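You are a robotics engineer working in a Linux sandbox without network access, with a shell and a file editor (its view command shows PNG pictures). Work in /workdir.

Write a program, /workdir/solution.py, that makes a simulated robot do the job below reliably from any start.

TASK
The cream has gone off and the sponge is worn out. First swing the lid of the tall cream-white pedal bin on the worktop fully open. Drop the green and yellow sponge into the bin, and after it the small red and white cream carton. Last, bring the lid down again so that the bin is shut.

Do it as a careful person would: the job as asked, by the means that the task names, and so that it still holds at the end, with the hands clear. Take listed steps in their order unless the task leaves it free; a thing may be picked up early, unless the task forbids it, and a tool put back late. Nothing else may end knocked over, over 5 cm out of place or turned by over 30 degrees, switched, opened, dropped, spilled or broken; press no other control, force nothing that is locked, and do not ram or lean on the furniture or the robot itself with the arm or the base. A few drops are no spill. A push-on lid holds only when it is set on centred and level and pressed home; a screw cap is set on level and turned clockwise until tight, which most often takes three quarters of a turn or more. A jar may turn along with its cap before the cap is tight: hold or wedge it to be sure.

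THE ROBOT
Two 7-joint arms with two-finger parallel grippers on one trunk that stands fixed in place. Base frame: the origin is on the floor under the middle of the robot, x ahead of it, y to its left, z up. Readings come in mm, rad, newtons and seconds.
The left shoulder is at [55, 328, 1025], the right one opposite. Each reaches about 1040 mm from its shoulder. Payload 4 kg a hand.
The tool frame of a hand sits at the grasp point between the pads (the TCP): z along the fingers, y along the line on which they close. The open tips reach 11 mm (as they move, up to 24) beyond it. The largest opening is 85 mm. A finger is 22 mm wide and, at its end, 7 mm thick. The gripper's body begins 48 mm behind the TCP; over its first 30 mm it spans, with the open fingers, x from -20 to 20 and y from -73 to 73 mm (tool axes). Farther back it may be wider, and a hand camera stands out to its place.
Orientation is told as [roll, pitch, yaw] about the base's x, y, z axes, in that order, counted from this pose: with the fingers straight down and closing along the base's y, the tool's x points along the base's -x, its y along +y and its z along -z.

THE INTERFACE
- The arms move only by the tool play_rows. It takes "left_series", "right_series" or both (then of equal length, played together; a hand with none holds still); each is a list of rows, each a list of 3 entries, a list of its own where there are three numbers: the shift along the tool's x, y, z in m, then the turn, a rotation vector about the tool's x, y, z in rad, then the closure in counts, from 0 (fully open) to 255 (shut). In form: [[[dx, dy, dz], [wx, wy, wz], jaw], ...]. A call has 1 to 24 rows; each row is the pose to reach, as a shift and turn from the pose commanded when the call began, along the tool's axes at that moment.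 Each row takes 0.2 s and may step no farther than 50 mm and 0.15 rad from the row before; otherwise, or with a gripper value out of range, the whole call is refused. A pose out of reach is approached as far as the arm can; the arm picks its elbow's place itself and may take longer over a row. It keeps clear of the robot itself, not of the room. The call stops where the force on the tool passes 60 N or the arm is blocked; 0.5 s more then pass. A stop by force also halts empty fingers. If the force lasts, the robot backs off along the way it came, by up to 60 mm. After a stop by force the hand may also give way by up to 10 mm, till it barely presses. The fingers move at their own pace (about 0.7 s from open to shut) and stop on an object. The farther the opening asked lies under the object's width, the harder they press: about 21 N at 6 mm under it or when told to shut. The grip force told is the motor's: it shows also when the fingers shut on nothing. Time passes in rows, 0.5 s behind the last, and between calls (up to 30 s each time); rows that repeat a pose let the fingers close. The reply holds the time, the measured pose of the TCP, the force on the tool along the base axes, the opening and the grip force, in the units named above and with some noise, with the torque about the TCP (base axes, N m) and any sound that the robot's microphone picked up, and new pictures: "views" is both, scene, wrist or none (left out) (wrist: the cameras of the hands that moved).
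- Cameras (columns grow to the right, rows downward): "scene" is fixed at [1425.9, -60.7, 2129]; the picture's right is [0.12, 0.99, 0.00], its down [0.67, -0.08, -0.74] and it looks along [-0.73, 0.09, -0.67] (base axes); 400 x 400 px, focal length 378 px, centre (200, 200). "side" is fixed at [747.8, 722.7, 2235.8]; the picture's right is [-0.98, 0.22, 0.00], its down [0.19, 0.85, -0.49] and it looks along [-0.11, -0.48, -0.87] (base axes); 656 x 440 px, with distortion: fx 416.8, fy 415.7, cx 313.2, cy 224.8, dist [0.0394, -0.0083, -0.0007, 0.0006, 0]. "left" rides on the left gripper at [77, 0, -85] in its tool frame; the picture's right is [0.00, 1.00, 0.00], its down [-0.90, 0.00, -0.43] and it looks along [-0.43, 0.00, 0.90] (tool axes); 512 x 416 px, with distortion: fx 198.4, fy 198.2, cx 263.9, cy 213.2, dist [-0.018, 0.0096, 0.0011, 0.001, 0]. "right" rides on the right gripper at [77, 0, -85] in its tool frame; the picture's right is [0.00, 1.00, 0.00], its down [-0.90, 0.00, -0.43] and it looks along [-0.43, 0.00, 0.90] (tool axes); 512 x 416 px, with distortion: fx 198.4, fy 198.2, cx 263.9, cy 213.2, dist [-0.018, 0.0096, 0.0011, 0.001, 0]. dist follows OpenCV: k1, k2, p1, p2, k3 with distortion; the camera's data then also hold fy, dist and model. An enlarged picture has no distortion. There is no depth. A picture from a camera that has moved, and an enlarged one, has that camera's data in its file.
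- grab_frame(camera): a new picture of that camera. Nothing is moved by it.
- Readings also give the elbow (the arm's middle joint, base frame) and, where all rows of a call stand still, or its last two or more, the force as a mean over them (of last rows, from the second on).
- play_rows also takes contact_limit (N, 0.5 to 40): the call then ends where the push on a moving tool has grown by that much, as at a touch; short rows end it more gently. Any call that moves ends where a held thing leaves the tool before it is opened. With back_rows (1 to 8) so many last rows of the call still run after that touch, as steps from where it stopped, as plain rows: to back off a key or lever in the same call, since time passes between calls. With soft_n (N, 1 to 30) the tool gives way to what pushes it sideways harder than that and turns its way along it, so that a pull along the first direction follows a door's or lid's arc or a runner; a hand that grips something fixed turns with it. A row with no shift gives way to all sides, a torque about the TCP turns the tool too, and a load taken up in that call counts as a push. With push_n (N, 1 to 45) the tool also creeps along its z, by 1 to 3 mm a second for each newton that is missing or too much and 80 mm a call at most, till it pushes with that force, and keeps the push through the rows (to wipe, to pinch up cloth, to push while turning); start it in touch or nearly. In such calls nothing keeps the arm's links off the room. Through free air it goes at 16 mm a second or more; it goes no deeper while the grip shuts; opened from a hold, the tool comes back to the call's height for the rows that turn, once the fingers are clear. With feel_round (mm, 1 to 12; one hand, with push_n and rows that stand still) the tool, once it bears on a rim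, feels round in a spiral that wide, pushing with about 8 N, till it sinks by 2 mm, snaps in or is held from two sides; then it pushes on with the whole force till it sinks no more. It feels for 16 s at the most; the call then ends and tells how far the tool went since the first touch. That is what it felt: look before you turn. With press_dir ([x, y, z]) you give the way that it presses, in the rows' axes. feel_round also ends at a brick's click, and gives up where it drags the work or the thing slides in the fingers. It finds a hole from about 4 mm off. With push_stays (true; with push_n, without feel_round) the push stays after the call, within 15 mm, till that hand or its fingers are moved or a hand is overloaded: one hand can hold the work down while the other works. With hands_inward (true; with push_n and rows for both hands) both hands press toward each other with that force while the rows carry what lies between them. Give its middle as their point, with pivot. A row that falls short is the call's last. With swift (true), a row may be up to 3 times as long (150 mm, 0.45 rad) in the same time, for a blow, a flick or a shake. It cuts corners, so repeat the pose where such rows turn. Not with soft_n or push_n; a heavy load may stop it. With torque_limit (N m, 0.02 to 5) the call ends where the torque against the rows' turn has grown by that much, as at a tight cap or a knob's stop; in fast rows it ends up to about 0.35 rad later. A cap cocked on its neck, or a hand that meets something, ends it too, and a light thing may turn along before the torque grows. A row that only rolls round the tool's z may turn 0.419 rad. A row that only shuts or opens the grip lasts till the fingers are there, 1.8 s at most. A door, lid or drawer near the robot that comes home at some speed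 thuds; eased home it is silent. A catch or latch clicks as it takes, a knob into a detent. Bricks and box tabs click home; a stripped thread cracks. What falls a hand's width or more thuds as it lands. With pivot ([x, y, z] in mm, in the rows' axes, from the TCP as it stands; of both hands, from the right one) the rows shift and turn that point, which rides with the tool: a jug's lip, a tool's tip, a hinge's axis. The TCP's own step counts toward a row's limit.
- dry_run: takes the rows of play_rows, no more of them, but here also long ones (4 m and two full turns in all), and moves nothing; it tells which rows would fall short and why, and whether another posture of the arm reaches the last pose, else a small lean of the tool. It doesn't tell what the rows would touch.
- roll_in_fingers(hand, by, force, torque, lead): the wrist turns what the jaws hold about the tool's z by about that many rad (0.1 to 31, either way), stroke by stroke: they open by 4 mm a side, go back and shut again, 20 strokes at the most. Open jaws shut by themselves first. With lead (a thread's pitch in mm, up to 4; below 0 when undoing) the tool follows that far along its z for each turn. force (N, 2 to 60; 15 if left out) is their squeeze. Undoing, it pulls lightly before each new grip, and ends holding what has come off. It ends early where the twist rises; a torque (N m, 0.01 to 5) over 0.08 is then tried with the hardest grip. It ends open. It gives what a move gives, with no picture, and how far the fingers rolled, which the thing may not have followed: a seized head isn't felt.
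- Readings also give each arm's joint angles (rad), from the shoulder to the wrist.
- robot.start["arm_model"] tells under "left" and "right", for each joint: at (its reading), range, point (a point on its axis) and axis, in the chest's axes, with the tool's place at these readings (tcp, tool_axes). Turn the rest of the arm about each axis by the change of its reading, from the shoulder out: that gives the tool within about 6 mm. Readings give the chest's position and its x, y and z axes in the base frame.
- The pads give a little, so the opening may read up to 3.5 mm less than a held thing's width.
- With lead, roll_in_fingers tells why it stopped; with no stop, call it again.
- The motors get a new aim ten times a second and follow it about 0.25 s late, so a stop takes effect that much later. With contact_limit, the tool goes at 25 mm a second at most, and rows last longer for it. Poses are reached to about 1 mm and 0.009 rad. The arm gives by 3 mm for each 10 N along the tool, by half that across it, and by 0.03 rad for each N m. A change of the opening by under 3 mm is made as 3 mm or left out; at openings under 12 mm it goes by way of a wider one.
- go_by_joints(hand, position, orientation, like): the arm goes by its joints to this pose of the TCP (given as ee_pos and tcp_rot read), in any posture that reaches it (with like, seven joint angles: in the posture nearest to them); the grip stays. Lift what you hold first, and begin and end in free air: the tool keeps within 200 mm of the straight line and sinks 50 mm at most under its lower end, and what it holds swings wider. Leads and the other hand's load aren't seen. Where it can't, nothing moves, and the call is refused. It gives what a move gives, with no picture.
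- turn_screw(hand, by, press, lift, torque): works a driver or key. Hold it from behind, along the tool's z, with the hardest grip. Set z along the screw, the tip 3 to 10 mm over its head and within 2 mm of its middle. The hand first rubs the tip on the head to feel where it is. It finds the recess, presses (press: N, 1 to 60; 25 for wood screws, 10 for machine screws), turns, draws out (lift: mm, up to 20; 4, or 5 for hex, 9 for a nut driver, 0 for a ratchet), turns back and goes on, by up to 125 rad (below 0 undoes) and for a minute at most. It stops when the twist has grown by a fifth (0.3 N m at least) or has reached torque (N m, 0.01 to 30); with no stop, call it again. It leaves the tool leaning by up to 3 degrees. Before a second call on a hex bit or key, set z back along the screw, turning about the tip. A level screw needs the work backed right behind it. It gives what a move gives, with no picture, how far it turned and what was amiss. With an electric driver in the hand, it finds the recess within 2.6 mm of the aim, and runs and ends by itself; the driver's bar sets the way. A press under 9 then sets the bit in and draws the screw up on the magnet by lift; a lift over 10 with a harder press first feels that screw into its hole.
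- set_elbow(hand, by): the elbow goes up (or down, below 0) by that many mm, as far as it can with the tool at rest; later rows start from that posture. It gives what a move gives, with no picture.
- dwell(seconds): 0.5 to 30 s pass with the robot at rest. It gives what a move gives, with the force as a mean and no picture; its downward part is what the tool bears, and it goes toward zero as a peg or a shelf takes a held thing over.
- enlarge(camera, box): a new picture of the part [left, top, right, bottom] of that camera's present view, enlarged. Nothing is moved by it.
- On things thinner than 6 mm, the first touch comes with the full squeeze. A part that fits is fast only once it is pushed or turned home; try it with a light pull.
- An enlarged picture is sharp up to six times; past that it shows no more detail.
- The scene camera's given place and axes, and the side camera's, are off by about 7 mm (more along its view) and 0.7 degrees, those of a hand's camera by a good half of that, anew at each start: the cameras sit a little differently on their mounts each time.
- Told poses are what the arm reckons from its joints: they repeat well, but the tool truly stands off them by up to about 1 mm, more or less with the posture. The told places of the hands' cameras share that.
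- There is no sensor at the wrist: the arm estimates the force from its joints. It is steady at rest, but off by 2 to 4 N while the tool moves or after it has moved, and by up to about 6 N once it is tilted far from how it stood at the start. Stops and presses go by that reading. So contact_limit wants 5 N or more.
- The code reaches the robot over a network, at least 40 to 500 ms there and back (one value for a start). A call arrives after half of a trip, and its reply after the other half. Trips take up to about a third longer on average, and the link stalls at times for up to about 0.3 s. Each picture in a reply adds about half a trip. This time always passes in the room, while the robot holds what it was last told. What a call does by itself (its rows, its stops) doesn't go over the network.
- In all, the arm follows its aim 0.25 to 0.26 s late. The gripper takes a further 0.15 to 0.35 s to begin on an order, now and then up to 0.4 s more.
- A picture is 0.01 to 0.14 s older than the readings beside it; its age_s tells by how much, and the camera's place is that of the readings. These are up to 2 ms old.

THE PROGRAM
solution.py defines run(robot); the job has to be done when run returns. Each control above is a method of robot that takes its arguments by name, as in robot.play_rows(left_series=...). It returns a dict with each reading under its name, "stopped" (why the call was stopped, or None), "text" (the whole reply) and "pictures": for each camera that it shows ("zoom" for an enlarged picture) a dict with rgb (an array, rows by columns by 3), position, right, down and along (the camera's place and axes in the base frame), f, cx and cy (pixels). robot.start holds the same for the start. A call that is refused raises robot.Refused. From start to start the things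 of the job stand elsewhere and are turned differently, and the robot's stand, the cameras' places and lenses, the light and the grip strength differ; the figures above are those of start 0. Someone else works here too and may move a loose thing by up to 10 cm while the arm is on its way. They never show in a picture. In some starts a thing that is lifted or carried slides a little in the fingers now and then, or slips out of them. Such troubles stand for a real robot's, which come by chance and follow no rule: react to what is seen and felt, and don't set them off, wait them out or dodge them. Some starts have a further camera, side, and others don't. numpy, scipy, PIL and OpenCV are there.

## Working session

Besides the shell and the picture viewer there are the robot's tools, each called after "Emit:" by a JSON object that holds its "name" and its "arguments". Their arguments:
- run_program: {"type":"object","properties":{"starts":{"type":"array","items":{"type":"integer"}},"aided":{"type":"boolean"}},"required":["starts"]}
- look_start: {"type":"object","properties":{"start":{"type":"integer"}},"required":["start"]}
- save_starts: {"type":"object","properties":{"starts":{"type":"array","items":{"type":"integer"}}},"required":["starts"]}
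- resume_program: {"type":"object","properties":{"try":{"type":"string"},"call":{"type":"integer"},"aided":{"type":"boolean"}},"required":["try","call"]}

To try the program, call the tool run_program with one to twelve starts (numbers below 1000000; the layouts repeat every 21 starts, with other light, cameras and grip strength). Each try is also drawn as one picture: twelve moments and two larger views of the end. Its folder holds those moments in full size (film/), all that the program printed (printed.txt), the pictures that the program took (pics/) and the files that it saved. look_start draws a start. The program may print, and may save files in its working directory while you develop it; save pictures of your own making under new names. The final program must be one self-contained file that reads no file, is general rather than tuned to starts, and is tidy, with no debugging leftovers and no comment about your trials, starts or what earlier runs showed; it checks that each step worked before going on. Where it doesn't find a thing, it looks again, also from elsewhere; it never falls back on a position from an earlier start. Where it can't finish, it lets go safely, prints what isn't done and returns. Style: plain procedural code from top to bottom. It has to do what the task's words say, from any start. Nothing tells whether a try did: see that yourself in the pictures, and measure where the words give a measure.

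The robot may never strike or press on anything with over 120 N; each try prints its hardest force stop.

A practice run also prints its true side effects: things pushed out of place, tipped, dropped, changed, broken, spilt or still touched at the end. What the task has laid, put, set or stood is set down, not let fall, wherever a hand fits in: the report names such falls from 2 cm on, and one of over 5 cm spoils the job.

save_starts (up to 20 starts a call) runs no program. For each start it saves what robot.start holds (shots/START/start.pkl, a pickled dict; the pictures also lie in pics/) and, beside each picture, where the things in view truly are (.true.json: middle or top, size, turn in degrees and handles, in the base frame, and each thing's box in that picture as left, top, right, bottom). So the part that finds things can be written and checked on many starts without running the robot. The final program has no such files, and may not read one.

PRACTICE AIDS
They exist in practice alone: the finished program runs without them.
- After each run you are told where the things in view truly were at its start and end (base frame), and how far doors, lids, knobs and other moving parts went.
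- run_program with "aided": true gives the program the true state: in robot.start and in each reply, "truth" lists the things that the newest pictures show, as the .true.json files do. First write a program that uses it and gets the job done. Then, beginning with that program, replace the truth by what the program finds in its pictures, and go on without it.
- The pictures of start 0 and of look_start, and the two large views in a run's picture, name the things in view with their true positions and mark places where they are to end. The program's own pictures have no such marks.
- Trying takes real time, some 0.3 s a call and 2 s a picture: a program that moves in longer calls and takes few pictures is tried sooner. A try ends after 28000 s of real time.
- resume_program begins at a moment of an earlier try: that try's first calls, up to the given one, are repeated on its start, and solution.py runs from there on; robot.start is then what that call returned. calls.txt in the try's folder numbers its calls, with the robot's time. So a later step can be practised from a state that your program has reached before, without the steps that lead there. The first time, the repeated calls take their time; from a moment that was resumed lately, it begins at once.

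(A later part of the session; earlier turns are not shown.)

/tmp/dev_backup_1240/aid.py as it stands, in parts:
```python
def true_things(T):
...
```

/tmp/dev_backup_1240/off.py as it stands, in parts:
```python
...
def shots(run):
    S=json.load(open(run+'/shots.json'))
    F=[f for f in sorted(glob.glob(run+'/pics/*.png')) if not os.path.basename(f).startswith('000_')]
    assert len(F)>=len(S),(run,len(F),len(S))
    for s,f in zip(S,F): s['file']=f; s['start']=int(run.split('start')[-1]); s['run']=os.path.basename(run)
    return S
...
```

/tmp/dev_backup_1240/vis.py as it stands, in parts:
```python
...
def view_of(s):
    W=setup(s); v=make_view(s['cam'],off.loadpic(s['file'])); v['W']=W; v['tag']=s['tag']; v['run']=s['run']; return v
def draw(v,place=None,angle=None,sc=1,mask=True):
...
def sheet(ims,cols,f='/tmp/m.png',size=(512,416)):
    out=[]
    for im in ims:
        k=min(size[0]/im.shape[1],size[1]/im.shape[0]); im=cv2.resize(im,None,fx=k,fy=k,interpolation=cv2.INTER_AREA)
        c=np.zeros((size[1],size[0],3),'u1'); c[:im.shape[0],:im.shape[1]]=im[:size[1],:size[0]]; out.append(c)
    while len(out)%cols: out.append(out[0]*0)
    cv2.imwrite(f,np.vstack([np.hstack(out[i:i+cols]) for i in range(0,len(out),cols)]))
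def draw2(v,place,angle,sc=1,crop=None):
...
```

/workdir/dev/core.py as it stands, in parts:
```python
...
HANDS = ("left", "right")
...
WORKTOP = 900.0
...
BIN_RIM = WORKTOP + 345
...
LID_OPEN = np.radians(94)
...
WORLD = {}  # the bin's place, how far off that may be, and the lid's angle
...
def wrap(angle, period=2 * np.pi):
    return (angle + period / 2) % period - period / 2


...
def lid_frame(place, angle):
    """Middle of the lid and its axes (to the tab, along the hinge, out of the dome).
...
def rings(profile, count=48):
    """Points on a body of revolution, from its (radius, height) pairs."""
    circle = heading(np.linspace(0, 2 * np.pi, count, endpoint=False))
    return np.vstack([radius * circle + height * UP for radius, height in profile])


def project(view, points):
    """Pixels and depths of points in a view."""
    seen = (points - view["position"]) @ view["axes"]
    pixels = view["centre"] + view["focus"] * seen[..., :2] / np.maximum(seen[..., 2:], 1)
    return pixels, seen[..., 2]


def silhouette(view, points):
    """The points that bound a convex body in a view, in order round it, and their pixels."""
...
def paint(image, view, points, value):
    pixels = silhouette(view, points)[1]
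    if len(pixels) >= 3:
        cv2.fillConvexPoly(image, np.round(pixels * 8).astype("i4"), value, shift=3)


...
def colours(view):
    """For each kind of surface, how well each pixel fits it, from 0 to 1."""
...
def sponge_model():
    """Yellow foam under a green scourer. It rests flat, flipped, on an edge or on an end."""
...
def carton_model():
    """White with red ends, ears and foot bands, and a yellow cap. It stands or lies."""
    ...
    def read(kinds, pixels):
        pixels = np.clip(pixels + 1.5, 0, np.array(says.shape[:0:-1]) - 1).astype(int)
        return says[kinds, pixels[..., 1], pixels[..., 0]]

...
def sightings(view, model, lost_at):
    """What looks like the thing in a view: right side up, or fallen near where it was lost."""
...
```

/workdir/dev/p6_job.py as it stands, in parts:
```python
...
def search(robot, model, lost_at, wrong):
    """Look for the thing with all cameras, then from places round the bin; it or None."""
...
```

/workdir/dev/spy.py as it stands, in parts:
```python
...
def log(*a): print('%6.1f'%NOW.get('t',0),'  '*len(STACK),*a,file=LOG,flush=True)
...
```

View /workdir/runs/012_start48/film.png

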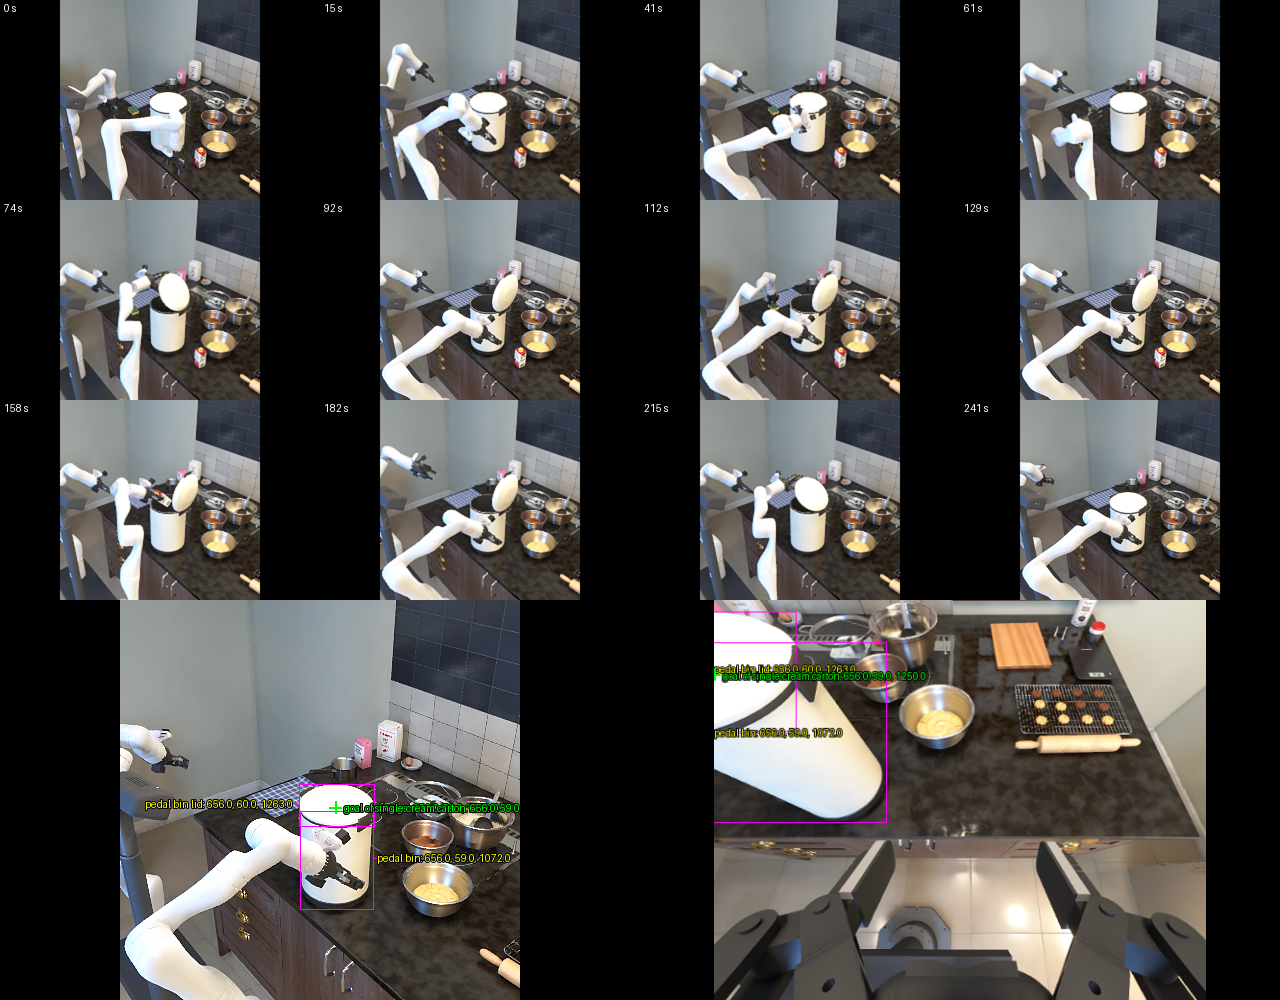

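```bash
cd /workdir/dev && export OMP_NUM_THREADS=1 OPENBLAS_NUM_THREADS=1; cat vis.py; sed -n '/227\./,$p' ../runs/012_start51/log.txt | cut -c1-200 | tail -42
```

```text
import time,sys,json,pickle,os
for f in ('p0_head','p1_kin','p2_move','p3_plan','p4_see','p5_things','p6_job','aid'): exec(open('/workdir/dev/'+f+'.py').read())
DEBUG={}
MOUNT.update({k:np.zeros(6) for k in ('scene','side','left','right')}); WORLD['doubt']=0
import off
np.set_printoptions(precision=2,suppress=True,linewidth=200)
_st={}
def setup(s):
    n=s['start']; key=n if n<40 else n%21
    if key not in _st: _st[key]=off.start(key)
    load_arms(_st[key])
    for h in HANDS:
        NOW[h+'_joint angles']=s['q'][h]; NOW[h+'_gripper_width']=s['w'][h]
        p,R=pose_of(h,np.array(s['q'][h])); NOW[h+'_ee_pos']=p; NOW[h+'_tcp_rot']=Rotation.from_matrix(R@TOOL_DOWN).as_euler('xyz')
    W=true_things(s['T']) if s['T'] else None
    if W: WORLD.update(bin=W['bin'],lid=W['lid'])
    if s.get('bin'): WORLD.update(bin=np.array(s['bin']),lid=s['lid'])
    MOUNT[s['cam']]=np.array(s.get('mount',np.zeros(6)))
    return W
def view_of(s):
    W=setup(s); v=make_view(s['cam'],off.loadpic(s['file'])); v['W']=W; v['tag']=s['tag']; v['run']=s['run']; return v
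def draw(v,place=None,angle=None,sc=1,mask=True):
    im=v['rgb'][:,:,::-1].copy()
    if mask: im[v['free']<0.5]=im[v['free']<0.5]//2+np.uint8([90,0,0])
    im=cv2.resize(im,None,fx=sc,fy=sc,interpolation=cv2.INTER_CUBIC)
    if place is not None:
        P,N,_,_=outline(v,bin_parts(place,angle,v['position'])); px=project(v,P)[0]
        for a,n in zip((px+.5)*sc-.5,N):
            if np.abs(a).max()<5000:
                cv2.line(im,tuple(np.round(a).astype(int)),tuple(np.round(a+4*n).astype(int)),(0,200,0),1); cv2.circle(im,tuple(np.round(a).astype(int)),1,(0,0,255),-1)
    cv2.putText(im,v.get('run','')+' '+v.get('tag','')+' '+v['name'],(2,12),0,.45,(255,0,255),1)
    return im
def sheet(ims,cols,f='/tmp/m.png',size=(512,416)):
    out=[]
    for im in ims:
        k=min(size[0]/im.shape[1],size[1]/im.shape[0]); im=cv2.resize(im,None,fx=k,fy=k,interpolation=cv2.INTER_AREA)
        c=np.zeros((size[1],size[0],3),'u1'); c[:im.shape[0],:im.shape[1]]=im[:size[1],:size[0]]; out.append(c)
    while len(out)%cols: out.append(out[0]*0)
    cv2.imwrite(f,np.vstack([np.hstack(out[i:i+cols]) for i in range(0,len(out),cols)]))
def draw2(v,place,angle,sc=1,crop=None):
    im=v['rgb'][:,:,::-1].copy(); im[v['free']<0.5]=im[v['free']<0.5]//2+np.uint8([90,0,0])
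    im=cv2.resize(im,None,fx=sc,fy=sc,interpolation=cv2.INTER_CUBIC)
    P,N,C,_=outline(v,bin_parts(place,angle,v['position'])); o,vis=match_edges(v,P,N,C,3); px=project(v,P)[0]
    for a,oo in zip((px[vis]+.5)*sc-.5,o[vis]): cv2.circle(im,tuple(np.round(a).astype(int)),2,(0,200,0) if abs(oo)<25 else (0,0,255),-1)
    if crop: im=im[crop[1]*sc:crop[3]*sc,crop[0]*sc:crop[2]*sc].copy()
    cv2.putText(im,v.get('run','')+' '+v.get('tag','')+' '+v['name'],(2,12),0,.45,(255,0,255),1)
    return im
```

```bash
cd /workdir/dev && export OMP_NUM_THREADS=1 OPENBLAS_NUM_THREADS=1; tail -42 ../runs/012_start51/log.txt | cut -c1-190 | grep -v 'glide\|set_open'; cat > y1.py <<'EOF'
exec(open('vis.py').read())
ims=[]
for r in sys.argv[1:]:
    S=[s for s in off.shots('/workdir/runs/'+r) if s['tag'].endswith('find_bin_again/survey_bin')]
    for s in S[1::2][:4]:
        v=view_of(s); W=v['W']
        ims.append(draw2(v,W['bin'],W['lid']))
sheet(ims,4,size=(400,400))
EOF
python3 y1.py 012_start43 012_start50 012_start51 012_start53 012_start45
```

```text
 176.0        spot [scene right left side] -> None   cpu1
 182.7        go_to_view [left right] -> right   cpu0
 182.7        spot [right] -> None   cpu0
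 191.2        go_to_view [left right] -> left   cpu0
 191.2        spot [left] -> None   cpu0
 201.4        go_to_view [left right] -> left   cpu0
 201.4        spot [left] -> None   cpu1
 210.1        go_to_view [left right] -> right   cpu0
 210.1        spot [right] -> None   cpu0
 222.5        go_to_view [left right] -> right   cpu1
 222.5        spot [right] -> None   cpu1
 232.0      search -> None   cpu8
 232.0    pick_up -> None   cpu8
 232.0  drop_in_bin carton -> True   cpu13
 238.9      go_to_view [left] -> left   cpu0
 246.1      go_to_view [right] -> right   cpu0
 249.4      locate_bin -> [[ 574.66 -475.      2.45] 1.65 {left:[-0.55  0.07 -1.96  0.   -0.    0.  ] right:[ 1.01 -0.1  -0.78  0.    0.   -0.  ]}] {margin:461.61 shares:[0.36 0.29 0.71 0.69
 249.4    survey_bin -> True  bin [ 574.66 -475.      2.45] lid 94.5 TABERR [0. 1. 6.] truelid 94.0 cpu5
 249.4  find_bin_again -> True   cpu6
 249.4    plan_swing False -> [right {side:-1 swing:[ 0.   -0.21] tilt:0.52} [ 1.45 -0.74  1.5   1.14 -0.56  0.72  1.  ]]   cpu1
 273.9        go_to_view [left] -> left   cpu0
 283.5        go_to_view [right] -> right   cpu0
 288.1        locate_bin -> None {margin:389.30 shares:[0.22 0.16 0.65 0.72] fit:[[ 576.06 -477.28    2.44] 1.65]}  cpu4
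 288.1      survey_bin -> False  bin [ 574.66 -475.      2.45] lid 94.5 TABERR [0. 1. 6.] truelid 94.0 cpu5
 296.2        go_to_view [left] -> left   cpu0
 303.4        go_to_view [right] -> right   cpu0
 307.2        locate_bin -> [[ 574.74 -473.79    2.45] 1.65 {left:[-0.21 -0.21 -0.11 -0.   -0.    0.  ] right:[-0.09  0.8   0.98  0.   -0.   -0.  ]}] {margin:424.08 shares:[0.45 0.39 0.68 0.
 307.2      survey_bin -> True  bin [ 574.74 -473.79    2.45] lid 94.7 TABERR [0. 0. 7.] truelid 94.0 cpu4
 307.2    find_bin_again -> True   cpu10
 307.2    plan_swing False -> [right {side:-1 swing:[0. 0.] tilt:0.52} [-1.43  0.66 -1.41  0.72 -0.35  1.05  0.82]]   cpu1
 340.3        mouth_is_open -> False {greys:[242.09622 254.57253]}  cpu0
 340.3      measure_lid -> None  bin [ 574.74 -473.79    2.45] lid 0.0 TABERR [-3. -1.  0.] truelid -0.0 cpu0
 340.3    fork_lid -> None   cpu0
 343.5  swing_lid -> True   cpu12
```

View /tmp/m.png

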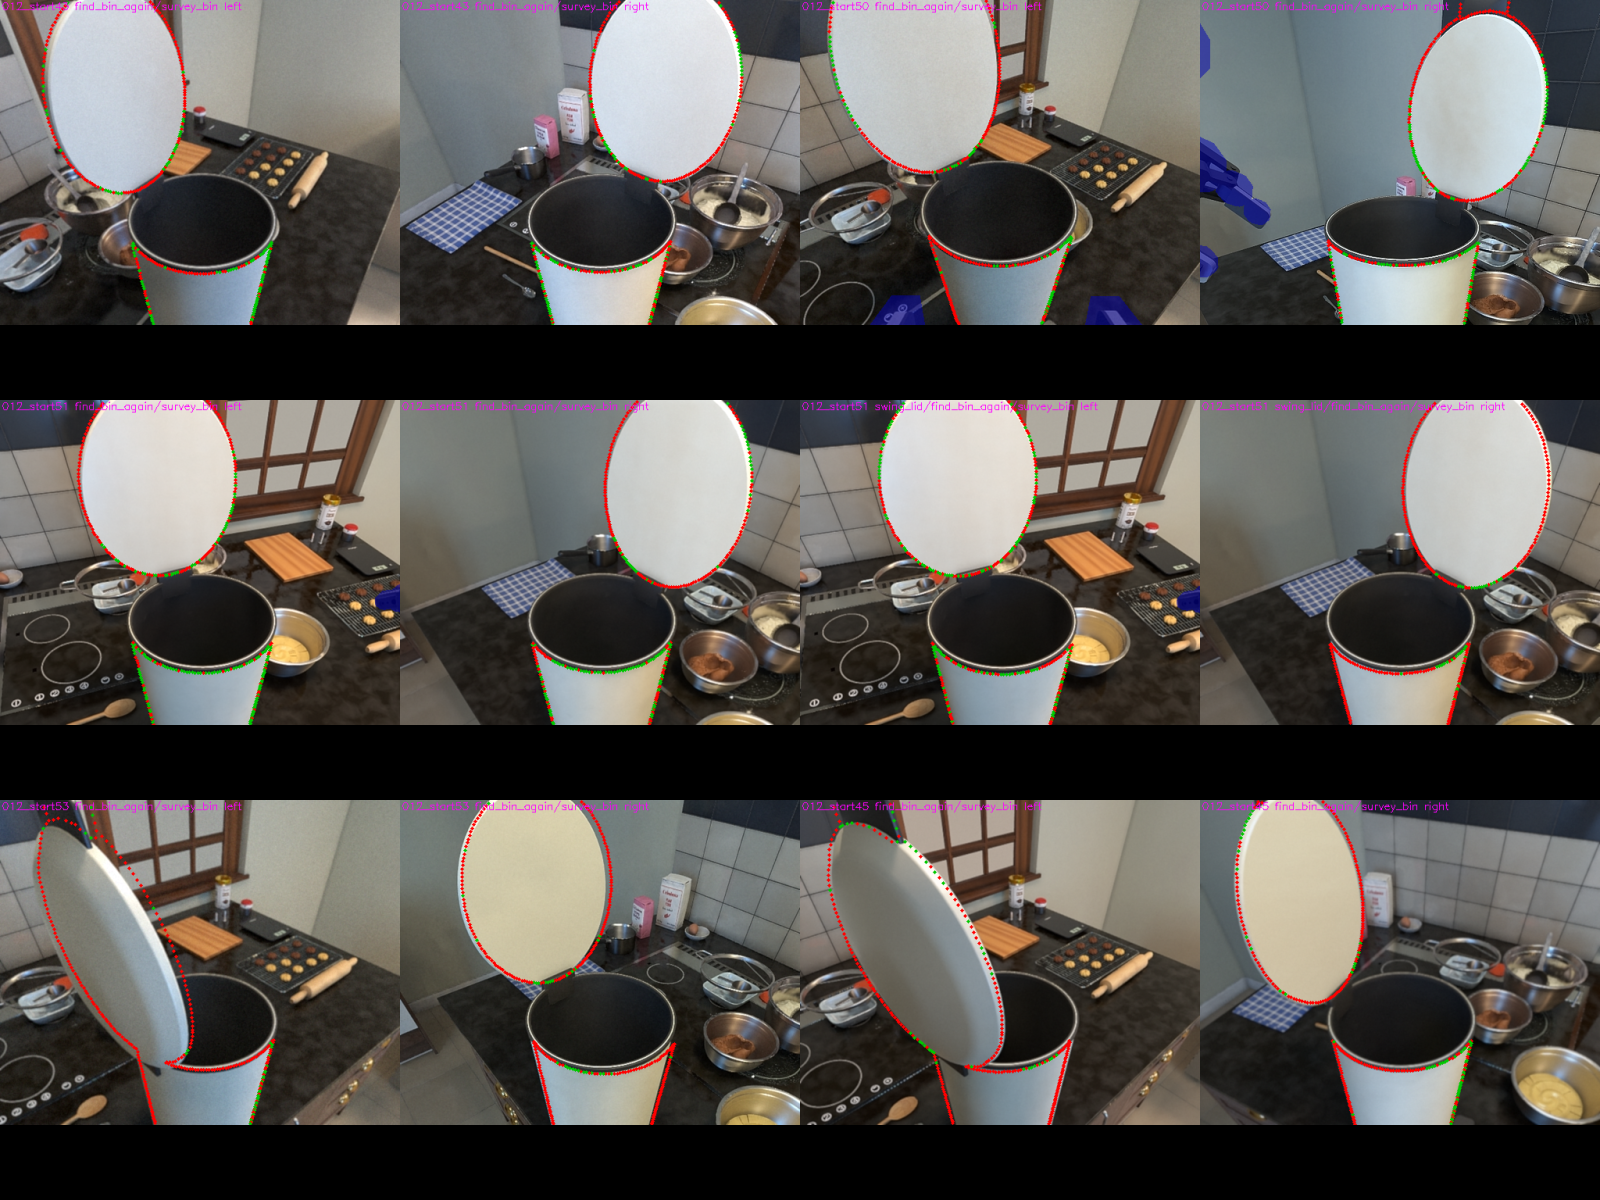

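```bash
cd /workdir/dev && export OMP_NUM_THREADS=1 OPENBLAS_NUM_THREADS=1; cat > y2.py <<'EOF'
exec(open('vis.py').read())
import re,glob
def taberr(place,lid,true,tl):
    m,ax=lid_frame(place,lid); m2,ax2=lid_frame(true,tl); return ((m+ax[:,0]*135-m2-ax2[:,0]*135)@ax2).round()
for r in sorted(glob.glob('/workdir/runs/'+sys.argv[1])):
    S=json.load(open(r+'/shots.json'))
    b0=true_things(S[0]['T'])['bin']; b1=true_things(S[-1]['T'])['bin']
    out=[]
    for l in open(r+'/log.txt'):
        if 'survey_bin -> True' in l:
            p=np.array([float(x) for x in re.search(r'bin \[([^\]]*)\]',l)[1].split()]); a=np.radians(float(re.search(r' lid ([\d.]+)',l)[1]))
            k=[s for s in S if s['t']>float(l.split()[0])+.06]
            if k and k[0]['bin']: p=np.array(k[0]['bin'])
            out.append('%s %+.1f° open-tab %s'%((p-b0)[:2].round(),np.degrees(wrap(p[2]-b0[2])),taberr(p,a or LID_OPEN,b0,LID_OPEN)))
    print(os.path.basename(r),'moved',(b1-b0)[:2].round(1),'%.1f'%np.degrees(wrap(b1[2]-b0[2])),'|',' | '.join(out))
EOF
python3 y2.py '012_*'
```

```text
012_start42 moved [0. 0.] 0.0 | [-0.  0.] +0.0° open-tab [ 0. -0.  0.] | [1. 1.] +0.4° open-tab [0. 0. 3.]
012_start43 moved [ 0. -1.] 0.2 | [ 0. -2.] -0.4° open-tab [0. 3. 1.] | [ 4. -8.] +0.6° open-tab [ 0.  6. 14.]
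012_start44 moved [0. 0.] -0.2 | [-1.  1.] +0.4° open-tab [-0. -0. -1.] | [ 1. -1.] -0.1° open-tab [ 0. -0.  4.]
012_start45 moved [0. 0.] 0.0 | [-1. -3.] -0.6° open-tab [-0. -2. -2.] | [-0. -1.] +0.1° open-tab [-0. -1.  2.]
012_start46 moved [0. 0.] 0.0 | [3. 0.] +0.5° open-tab [0. 2. 0.] | [5. 2.] +0.0° open-tab [0. 5. 4.]
012_start47 moved [0. 0.] -0.2 | [3. 4.] +0.4° open-tab [-0. -4. -4.] | [4. 3.] -0.6° open-tab [-0. -2. -1.]
012_start48 moved [-1.  0.] -0.2 | [ 0. -1.] -0.0° open-tab [ 0. -0.  1.] | [ 2. -2.] -0.5° open-tab [ 0. -0.  4.]
012_start49 moved [-1.  0.] 0.0 | [-4.  1.] -0.2° open-tab [-0.  4. -0.] | [-4. -1.] -0.7° open-tab [0. 5. 3.]
012_start50 moved [0. 0.] 0.0 | [-1. -2.] +0.1° open-tab [-0. -0. -2.] | [3. 1.] +0.0° open-tab [ 0.  1. 10.]
012_start51 moved [-1.  0.] 0.0 | [-0. -1.] +0.2° open-tab [0. 0. 0.] | [ 2. -3.] -0.3° open-tab [0. 2. 5.] | [ 2. -2.] -0.3° open-tab [0. 1. 6.]
012_start52 moved [-1.  0.] 0.0 | [3. 2.] +0.6° open-tab [-0. -4. -2.] | [4. 1.] -0.3° open-tab [-0. -3.  0.]
012_start53 moved [-1.  0.] 0.2 | [-3.  6.] -0.2° open-tab [ 0. -2.  6.] | [-2.  7.] +0.6° open-tab [ 0. -3. 10.]
```

```bash
cd /workdir/dev && export OMP_NUM_THREADS=1 OPENBLAS_NUM_THREADS=1; cat > y3.py <<'EOF'
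exec(open('vis.py').read())
ims=[]
for r in sys.argv[1:]:
    S=[s for s in off.shots('/workdir/runs/'+r) if s['tag'].endswith(('look_into_bin','drop_in_bin'))]
    for s in S[-2:]:
        v=view_of(s); im=draw(v,mask=False)
        P=silhouette(v,rings([(95,BIN_RIM)])+WORLD['bin']*[1,1,0])[1]
        if len(P)>2: cv2.polylines(im,[P.round().astype('i4')],True,(255,255,0),1)
        ims.append(im)
sheet(ims,4,size=(400,325))
EOF
python3 y3.py 012_start42 012_start45 012_start46 012_start51 012_start53 012_start49
```

```text
(no output)
```

View /tmp/m.png

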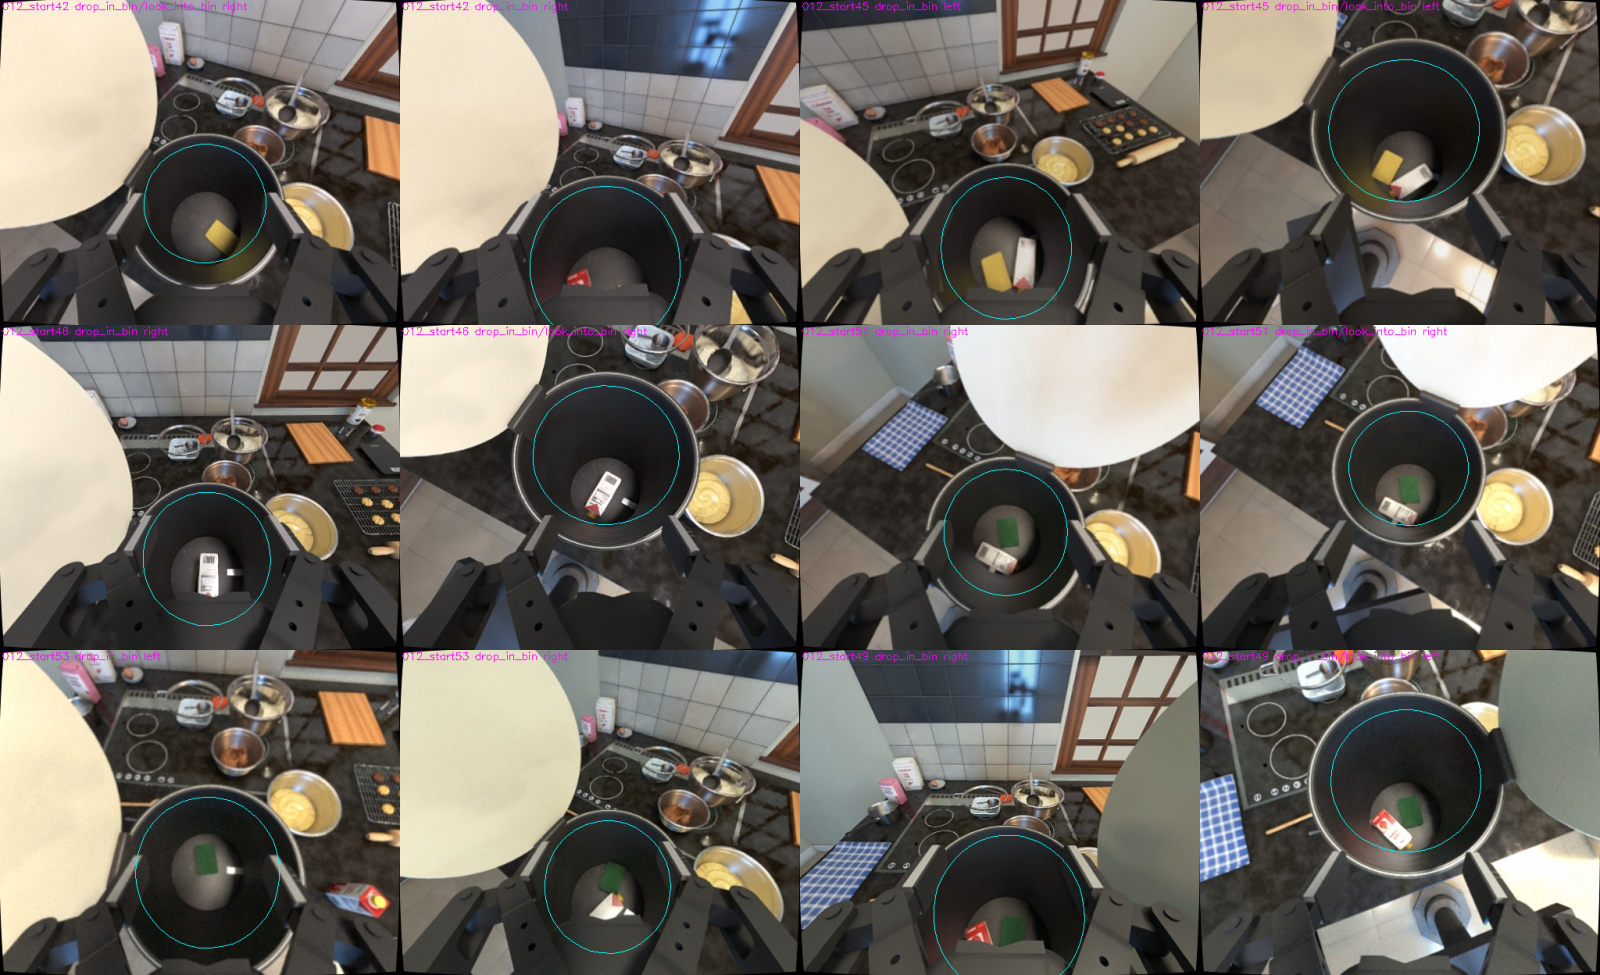

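```bash
cd /workdir/dev && export OMP_NUM_THREADS=1 OPENBLAS_NUM_THREADS=1; cat > y4.py <<'EOF'
exec(open('vis.py').read())
ims=[]
for r in sys.argv[1:]:
    S=[s for s in off.shots('/workdir/runs/'+r) if s['tag'].endswith(('look_into_bin','drop_in_bin'))]
    for s in S:
        v=view_of(s); im=v['rgb'][:,:,::-1].copy()
        im=(255*(im/255.)**0.55).astype('u1')
        c=np.append(WORLD['bin'][:2],WORKTOP+25)
        px,d=project(v,c); k=5
        im=cv2.resize(im,None,fx=k,fy=k,interpolation=cv2.INTER_CUBIC)
        P=silhouette(v,rings([(118,WORKTOP+25)])+WORLD['bin']*[1,1,0])[1]
        cv2.polylines(im,[((P+.5)*k).round().astype('i4')],True,(255,255,0),1)
        x,y=(px*k).astype(int); h=70*k
        im=cv2.copyMakeBorder(im,h,h,h,h,0)[y:y+2*h,x:x+2*h].copy()
        cv2.putText(im,r+' '+s['tag'],(2,22),0,.8,(255,0,255),2)
        ims.append(im)
sheet(ims,4,size=(400,400))
EOF
python3 y4.py 012_start46 012_start48 012_start53
```

```text
(no output)
```

View /tmp/m.png

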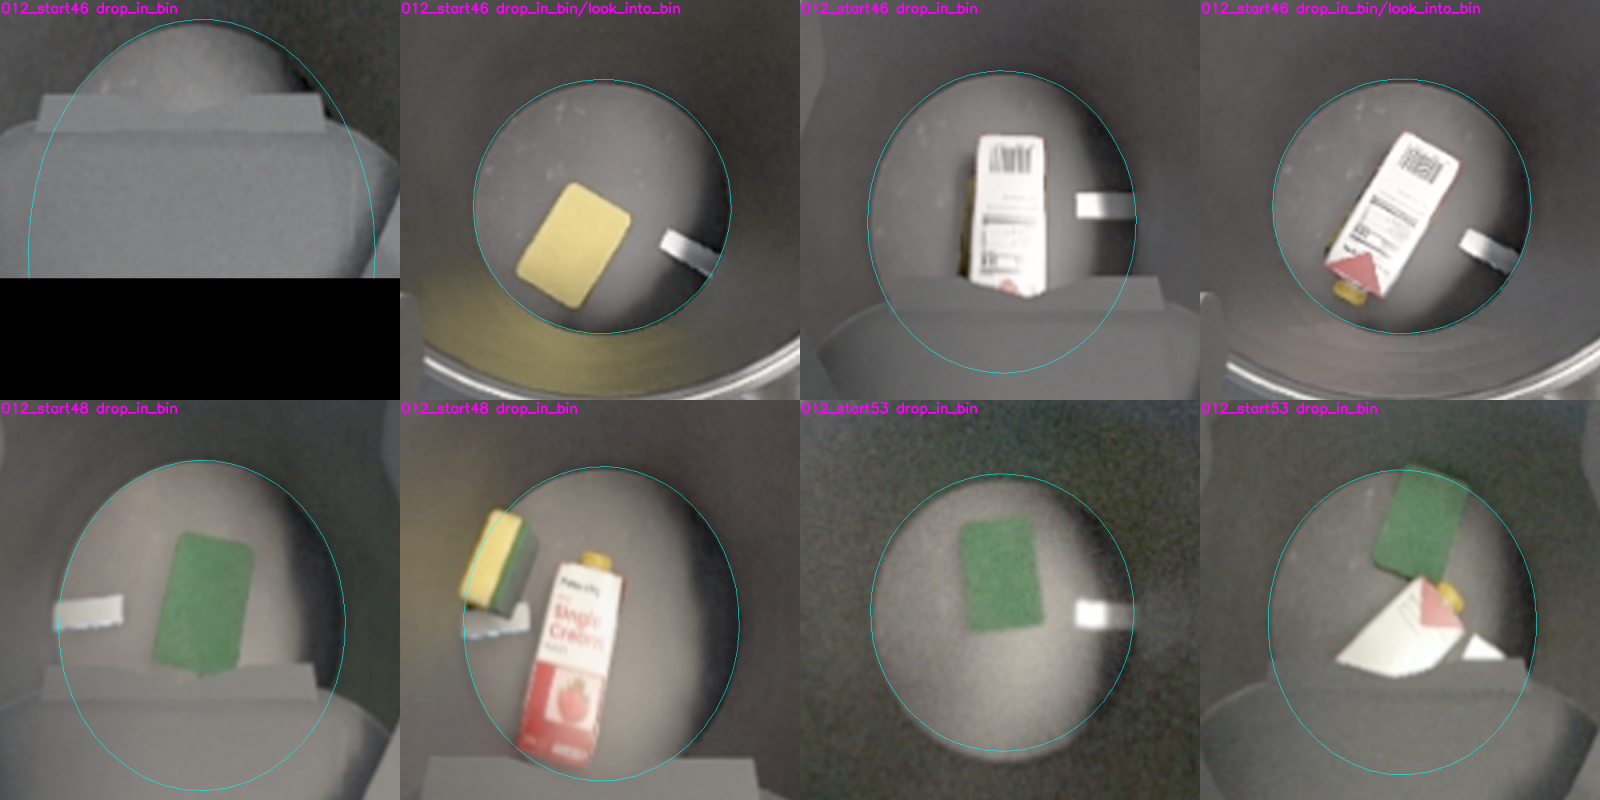

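```bash
cd /workdir/dev && export OMP_NUM_THREADS=1 OPENBLAS_NUM_THREADS=1; cat > y5.py <<'EOF'
exec(open('vis.py').read())
import glob
rows=[]
for r in sorted(sum((glob.glob('/workdir/runs/'+p) for p in sys.argv[1:]),[])):
    S=off.shots(r)
    ts=[float(l.split()[0]) for l in open(r+'/log.txt') if 'drop_in_bin sponge' in l][0]
    for s in S:
        if not s['tag'].endswith(('look_into_bin','drop_in_bin')): continue
        view=view_of(s)
        mouth = np.zeros(view["free"].shape, "f4")
        paint(mouth, view, rings([(95, BIN_RIM)]) + WORLD["bin"] * [1, 1, 0], 1)
        m=mouth*view['free']; k=((view["position"][2] - WORKTOP) / view["focus"][0]) ** 2
        fl = np.zeros(view["free"].shape, "f4"); paint(fl, view, rings([(115, WORKTOP+25)]) + WORLD["bin"] * [1, 1, 0], 1)
        C=colours(view); hue,rich,bright=cv2.split(cv2.cvtColor(cv2.GaussianBlur(view["rgb"].astype("f4") / 255, (0, 0), 0.6), cv2.COLOR_RGB2HSV))
        a=lambda x:int((x*m).sum()*k)
        rows.append((s['t']>ts+.1,os.path.basename(r)[4:],s['tag'][-8:-4],'vis%.2f'%((fl*m).sum()/max(fl.sum(),1)),'G',a(C[0]>.6),'Y',a(C[1]>.6),'R',a(C[2]>.6),'L.6',a(C[3]>.6),'L.9',a(C[3]>.9),'L1',a(C[3]>.99),'fl%.2f'%np.median(bright[(fl*m)>.5]) if (fl*m).sum()>5 else ''))
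for x in sorted(rows,key=lambda x:x[0]): print('carton' if x[0] else 'sponge',*x[1:])
EOF
python3 y5.py '011_*' '012_*'
```

```text
sponge start0 p_in vis0.31 G 1085 Y 4878 R 0 L.6 2767 L.9 482 L1 143 fl0.39
sponge start3 p_in vis0.04 G 0 Y 0 R 0 L.6 0 L.9 0 L1 0 fl0.22
sponge start3 into vis1.00 G 0 Y 7321 R 0 L.6 781 L.9 639 L1 639 fl0.28
sponge start42 p_in vis0.05 G 0 Y 0 R 0 L.6 0 L.9 0 L1 0 fl0.31
sponge start42 into vis0.99 G 0 Y 7999 R 0 L.6 0 L.9 0 L1 0 fl0.29
sponge start43 p_in vis0.13 G 0 Y 0 R 0 L.6 0 L.9 0 L1 0 fl0.23
sponge start43 into vis0.99 G 0 Y 8341 R 0 L.6 11679 L.9 4858 L1 3474 fl0.43
sponge start44 p_in vis1.00 G 3183 Y 0 R 0 L.6 630 L.9 189 L1 86 fl0.16
sponge start45 p_in vis0.00 G 0 Y 0 R 0 L.6 0 L.9 0 L1 0 
sponge start45 into vis0.99 G 666 Y 3979 R 0 L.6 3177 L.9 333 L1 298 fl0.31
sponge start46 p_in vis0.10 G 0 Y 0 R 0 L.6 0 L.9 0 L1 0 fl0.23
sponge start46 into vis0.99 G 0 Y 8038 R 0 L.6 468 L.9 388 L1 381 fl0.27
sponge start47 p_in vis0.68 G 8467 Y 253 R 0 L.6 13924 L.9 506 L1 0 fl0.38
sponge start48 p_in vis0.51 G 7147 Y 0 R 0 L.6 1744 L.9 1447 L1 1238 fl0.31
sponge start49 p_in vis0.80 G 9736 Y 0 R 0 L.6 7863 L.9 1662 L1 1530 fl0.35
sponge start50 p_in vis0.61 G 0 Y 3336 R 0 L.6 7735 L.9 2924 L1 1577 fl0.34
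sponge start51 p_in vis0.67 G 10743 Y 0 R 0 L.6 447 L.9 0 L1 0 fl0.30
sponge start52 p_in vis1.00 G 8213 Y 0 R 0 L.6 16108 L.9 7210 L1 4791 fl0.40
sponge start53 p_in vis1.00 G 8873 Y 0 R 0 L.6 6977 L.9 2134 L1 1362 fl0.33
carton start0 p_in vis0.13 G 436 Y 5655 R 0 L.6 0 L.9 0 L1 0 fl0.32
carton start3 p_in vis0.58 G 8740 Y 0 R 4684 L.6 13286 L.9 7721 L1 6971 fl0.33
carton start42 p_in vis0.22 G 0 Y 0 R 390 L.6 406 L.9 359 L1 343 fl0.27
carton start43 p_in vis0.85 G 0 Y 9310 R 3046 L.6 14245 L.9 10274 L1 9861 fl0.38
carton start44 p_in vis0.65 G 0 Y 1071 R 2405 L.6 2657 L.9 1495 L1 1270 fl0.17
carton start45 p_in vis0.83 G 0 Y 10371 R 284 L.6 13451 L.9 11216 L1 11012 fl0.38
carton start45 into vis1.00 G 0 Y 13338 R 912 L.6 8989 L.9 8404 L1 8155 fl0.33
carton start46 p_in vis0.64 G 0 Y 0 R 0 L.6 9751 L.9 9218 L1 9053 fl0.27
carton start46 into vis1.00 G 0 Y 394 R 898 L.6 10603 L.9 10026 L1 9880 fl0.28
carton start47 p_in vis0.72 G 7814 Y 633 R 10111 L.6 13199 L.9 5367 L1 4487 fl0.32
carton start48 p_in vis0.83 G 801 Y 4432 R 1934 L.6 12921 L.9 10031 L1 9367 fl0.34
carton start49 p_in vis0.18 G 365 Y 0 R 0 L.6 0 L.9 0 L1 0 fl0.25
carton start49 into vis1.00 G 7374 Y 521 R 2765 L.6 15934 L.9 10961 L1 10282 fl0.39
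carton start50 p_in vis0.67 G 8917 Y 456 R 1332 L.6 19587 L.9 15750 L1 14131 fl0.37
carton start51 p_in vis1.00 G 7812 Y 0 R 0 L.6 11362 L.9 8199 L1 7671 fl0.32
carton start51 into vis1.00 G 6948 Y 0 R 0 L.6 9692 L.9 7800 L1 7396 fl0.38
carton start52 p_in vis0.00 G 0 Y 0 R 0 L.6 0 L.9 0 L1 0 
carton start52 into vis0.98 G 6685 Y 481 R 2988 L.6 21803 L.9 15219 L1 13480 fl0.45
carton start53 p_in vis0.58 G 8922 Y 665 R 957 L.6 4487 L.9 4097 L1 3804 fl0.27
```

```bash
cd /workdir/dev && export OMP_NUM_THREADS=1 OPENBLAS_NUM_THREADS=1; python3 - <<'EOF'
s=open('y5.py').read()
a=s.index("        rows.append"); b=s.index("for x in sorted")
s=s[:a]+'''        white=cv2.GaussianBlur(view["rgb"].min(2).astype("f4") / 255, (0, 0), 0.6)
        n=int(90/np.sqrt(k)); th=cv2.morphologyEx(white,cv2.MORPH_TOPHAT,np.ones((n,n)))
        if (fl*m).sum()/max(fl.sum(),1)<.3: continue
        rows.append((s['t']>ts+.1,os.path.basename(r)[4:],'vis%.2f'%((fl*m).sum()/max(fl.sum(),1)),'R',a(C[2]>.6),'W',[a((white>t)&(rich<.25)) for t in (.5,.55,.6,.65)],'TH',[a((th>t)&(rich<.25)) for t in (.12,.16,.2,.25)]))
'''+s[b:]
open('y6.py','w').write(s)
EOF
python3 y6.py '011_*' '012_*'
```

```text
sponge start0 vis0.31 R 0 W [0, 0, 0, 0] TH [10519, 4524, 1229, 324]
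sponge start3 vis1.00 R 0 W [606, 565, 498, 490] TH [1313, 964, 806, 698]
sponge start42 vis0.99 R 0 W [0, 0, 0, 0] TH [324, 0, 0, 0]
sponge start43 vis0.99 R 0 W [3219, 688, 0, 0] TH [2369, 399, 42, 0]
sponge start44 vis1.00 R 0 W [220, 31, 0, 0] TH [1757, 1457, 1142, 716]
sponge start45 vis0.99 R 0 W [281, 247, 230, 187] TH [14698, 5773, 1588, 495]
sponge start46 vis0.99 R 0 W [388, 373, 344, 315] TH [1084, 725, 578, 483]
sponge start47 vis0.68 R 0 W [0, 0, 0, 0] TH [150, 71, 7, 0]
sponge start48 vis0.51 R 0 W [1197, 828, 442, 152] TH [5917, 1945, 1736, 1334]
sponge start49 vis0.80 R 0 W [1538, 1243, 971, 606] TH [6985, 4483, 2261, 1717]
sponge start50 vis0.61 R 0 W [47, 0, 0, 0] TH [2615, 87, 0, 0]
sponge start51 vis0.67 R 0 W [0, 0, 0, 0] TH [5356, 1570, 0, 0]
sponge start52 vis1.00 R 0 W [3072, 1322, 1065, 832] TH [20814, 12273, 6813, 4130]
sponge start53 vis1.00 R 0 W [939, 804, 780, 732] TH [11008, 5918, 3178, 1585]
carton start3 vis0.58 R 4684 W [3481, 3342, 3175, 2851] TH [6342, 4416, 3638, 3499]
carton start43 vis0.85 R 3046 W [7317, 7049, 6725, 6288] TH [10671, 8629, 7803, 7430]
carton start44 vis0.65 R 2405 W [18, 0, 0, 0] TH [648, 549, 450, 171]
carton start45 vis0.83 R 284 W [10620, 10086, 9053, 8012] TH [13122, 11421, 11030, 10691]
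carton start45 vis1.00 R 912 W [6936, 6373, 5774, 5196] TH [9524, 8333, 8098, 7848]
carton start46 vis0.64 R 0 W [9140, 8695, 8389, 7769] TH [20829, 11846, 9742, 9122]
carton start46 vis1.00 R 898 W [9172, 8828, 8237, 7660] TH [11896, 9975, 9654, 9391]
carton start47 vis0.72 R 10111 W [800, 791, 774, 747] TH [835, 835, 835, 818]
carton start48 vis0.83 R 1934 W [7594, 7287, 6972, 6469] TH [13032, 8779, 8284, 7849]
carton start49 vis1.00 R 2765 W [7038, 6223, 6152, 6037] TH [18842, 14183, 10403, 8581]
carton start50 vis0.67 R 1332 W [11054, 9579, 9373, 8881] TH [15920, 13174, 10992, 9811]
carton start51 vis1.00 R 0 W [7012, 6177, 5176, 4200] TH [16969, 13955, 11063, 8787]
carton start51 vis1.00 R 0 W [6742, 6037, 5263, 4515] TH [11395, 9236, 8557, 7783]
carton start52 vis0.98 R 2988 W [10264, 8027, 6499, 6001] TH [22765, 18857, 15134, 10044]
carton start53 vis0.58 R 957 W [3006, 2980, 2926, 2731] TH [4603, 3636, 3272, 3201]
```

```bash
cd /workdir/dev && export OMP_NUM_THREADS=1 OPENBLAS_NUM_THREADS=1; cat > y7.py <<'EOF'
exec(open('vis.py').read())
import glob
M={'sponge':sponge_model(),'carton':carton_model()}
ims=[]
for r in sorted(sum((glob.glob('/workdir/runs/'+p) for p in sys.argv[2:]),[])):
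    S=off.shots(r)
    L=open(r+'/log.txt').read().split('\n')
    tt=[float(l.split()[0]) for l in L if 'carry_over_bin -> True' in l]
    for s in S:
        v=None
        for name,t in zip(M,tt):
            if s['t']<t+1 or s['tag'].endswith('survey_bin'): continue
            v=v or view_of(s)
            for f in sightings(v,M[name],np.append(WORLD['bin'][:2],1300)):
                w=f['share']*(1 if v['name'] in HANDS else .85)
                if w>0.2:
                    print(os.path.basename(r),name,v['name'],s['tag'].split('/')[-1],f['centre'].round(),'%.2f'%w,flush=True)
                    px=project(v,f['centre'])[0].round().astype(int)
                    im=cv2.copyMakeBorder(v['rgb'][:,:,::-1],50,50,50,50,0)[max(px[1],0):px[1]+100,max(px[0],0):px[0]+100]
                    if im.shape[:2]==(100,100):
                        im=cv2.resize(im,(160,160)); cv2.circle(im,(80,80),3,(255,0,255),-1); cv2.putText(im,'%s %.2f %s'%(name[0],w,v['name']),(2,12),0,.45,(255,0,255),1); ims.append((w,im))
pickle.dump(ims,open(sys.argv[1],'wb'))
EOF
(python3 y7.py /tmp/a.pkl '012_start4[2-7]' '011_start0' > /tmp/a.txt &  python3 y7.py /tmp/b.pkl '012_start4[89]' '012_start5*' 011_start3 > /tmp/b.txt; wait); cat /tmp/a.txt /tmp/b.txt | wc -l;  cat /tmp/a.txt /tmp/b.txt | awk '{print $NF, $0}' | sort -r | head -30 | cut -d' ' -f2-
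python3 - <<'EOF'
exec(open('/workdir/dev/vis.py').read())
I=pickle.load(open('/tmp/a.pkl','rb'))+pickle.load(open('/tmp/b.pkl','rb')); I.sort(key=lambda x:-x[0]); sheet([i for _,i in I[:32]],8,size=(160,160))
EOF
```

```text
34
012_start48 sponge right carry_over_bin [ 931. -205.  930.] 0.54
012_start50 sponge left search [771. 510. 916.] 0.51
012_start48 sponge right drop_in_bin [ 936. -206.  930.] 0.51
012_start49 sponge left drop_in_bin [ 900. -298.  930.] 0.49
012_start48 sponge left drop_in_bin [ 937. -200.  930.] 0.49
012_start51 sponge right search [ 543. -735.  930.] 0.48
012_start51 sponge scene search [ 469. -816.  916.] 0.46
012_start51 sponge scene search [ 464. -822.  916.] 0.45
012_start43 sponge right search [ 846. -362.  916.] 0.45
012_start51 sponge side measure_lid [ 503. -727.  930.] 0.43
011_start3 sponge left measure_lid [831. 561. 945.] 0.42
012_start51 sponge scene measure_lid [ 466. -791.  945.] 0.39
012_start43 sponge right search [ 818. -527.  930.] 0.38
012_start50 sponge left close_in [817. 440. 930.] 0.36
012_start51 sponge right drop_in_bin [ 526. -858.  916.] 0.34
012_start43 sponge side bin_is_in_place [ 711. -430.  916.] 0.34
012_start45 sponge scene bin_is_in_place [852. 530. 916.] 0.32
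012_start50 sponge left carry_over_bin [754. 317. 945.] 0.31
012_start52 sponge scene bin_is_in_place [ 727. -199.  945.] 0.29
012_start50 sponge left close_in [674. 464. 930.] 0.29
012_start43 sponge side bin_is_in_place [ 774. -523.  916.] 0.29
011_start0 sponge right close_in [ 893. -173.  930.] 0.28
012_start52 sponge scene search [ 728. -198.  945.] 0.27
012_start52 sponge scene carry_over_bin [ 727. -197.  945.] 0.27
012_start50 sponge scene bin_is_in_place [772. 318. 930.] 0.27
012_start52 sponge scene measure_lid [ 727. -198.  945.] 0.26
012_start46 carton right bin_is_in_place [375.  -6. 928.] 0.25
012_start44 carton scene bin_is_in_place [438.  63. 928.] 0.24
012_start50 sponge scene search [773. 319. 930.] 0.23
012_start42 sponge side carry_over_bin [ 829. -269.  916.] 0.23
```

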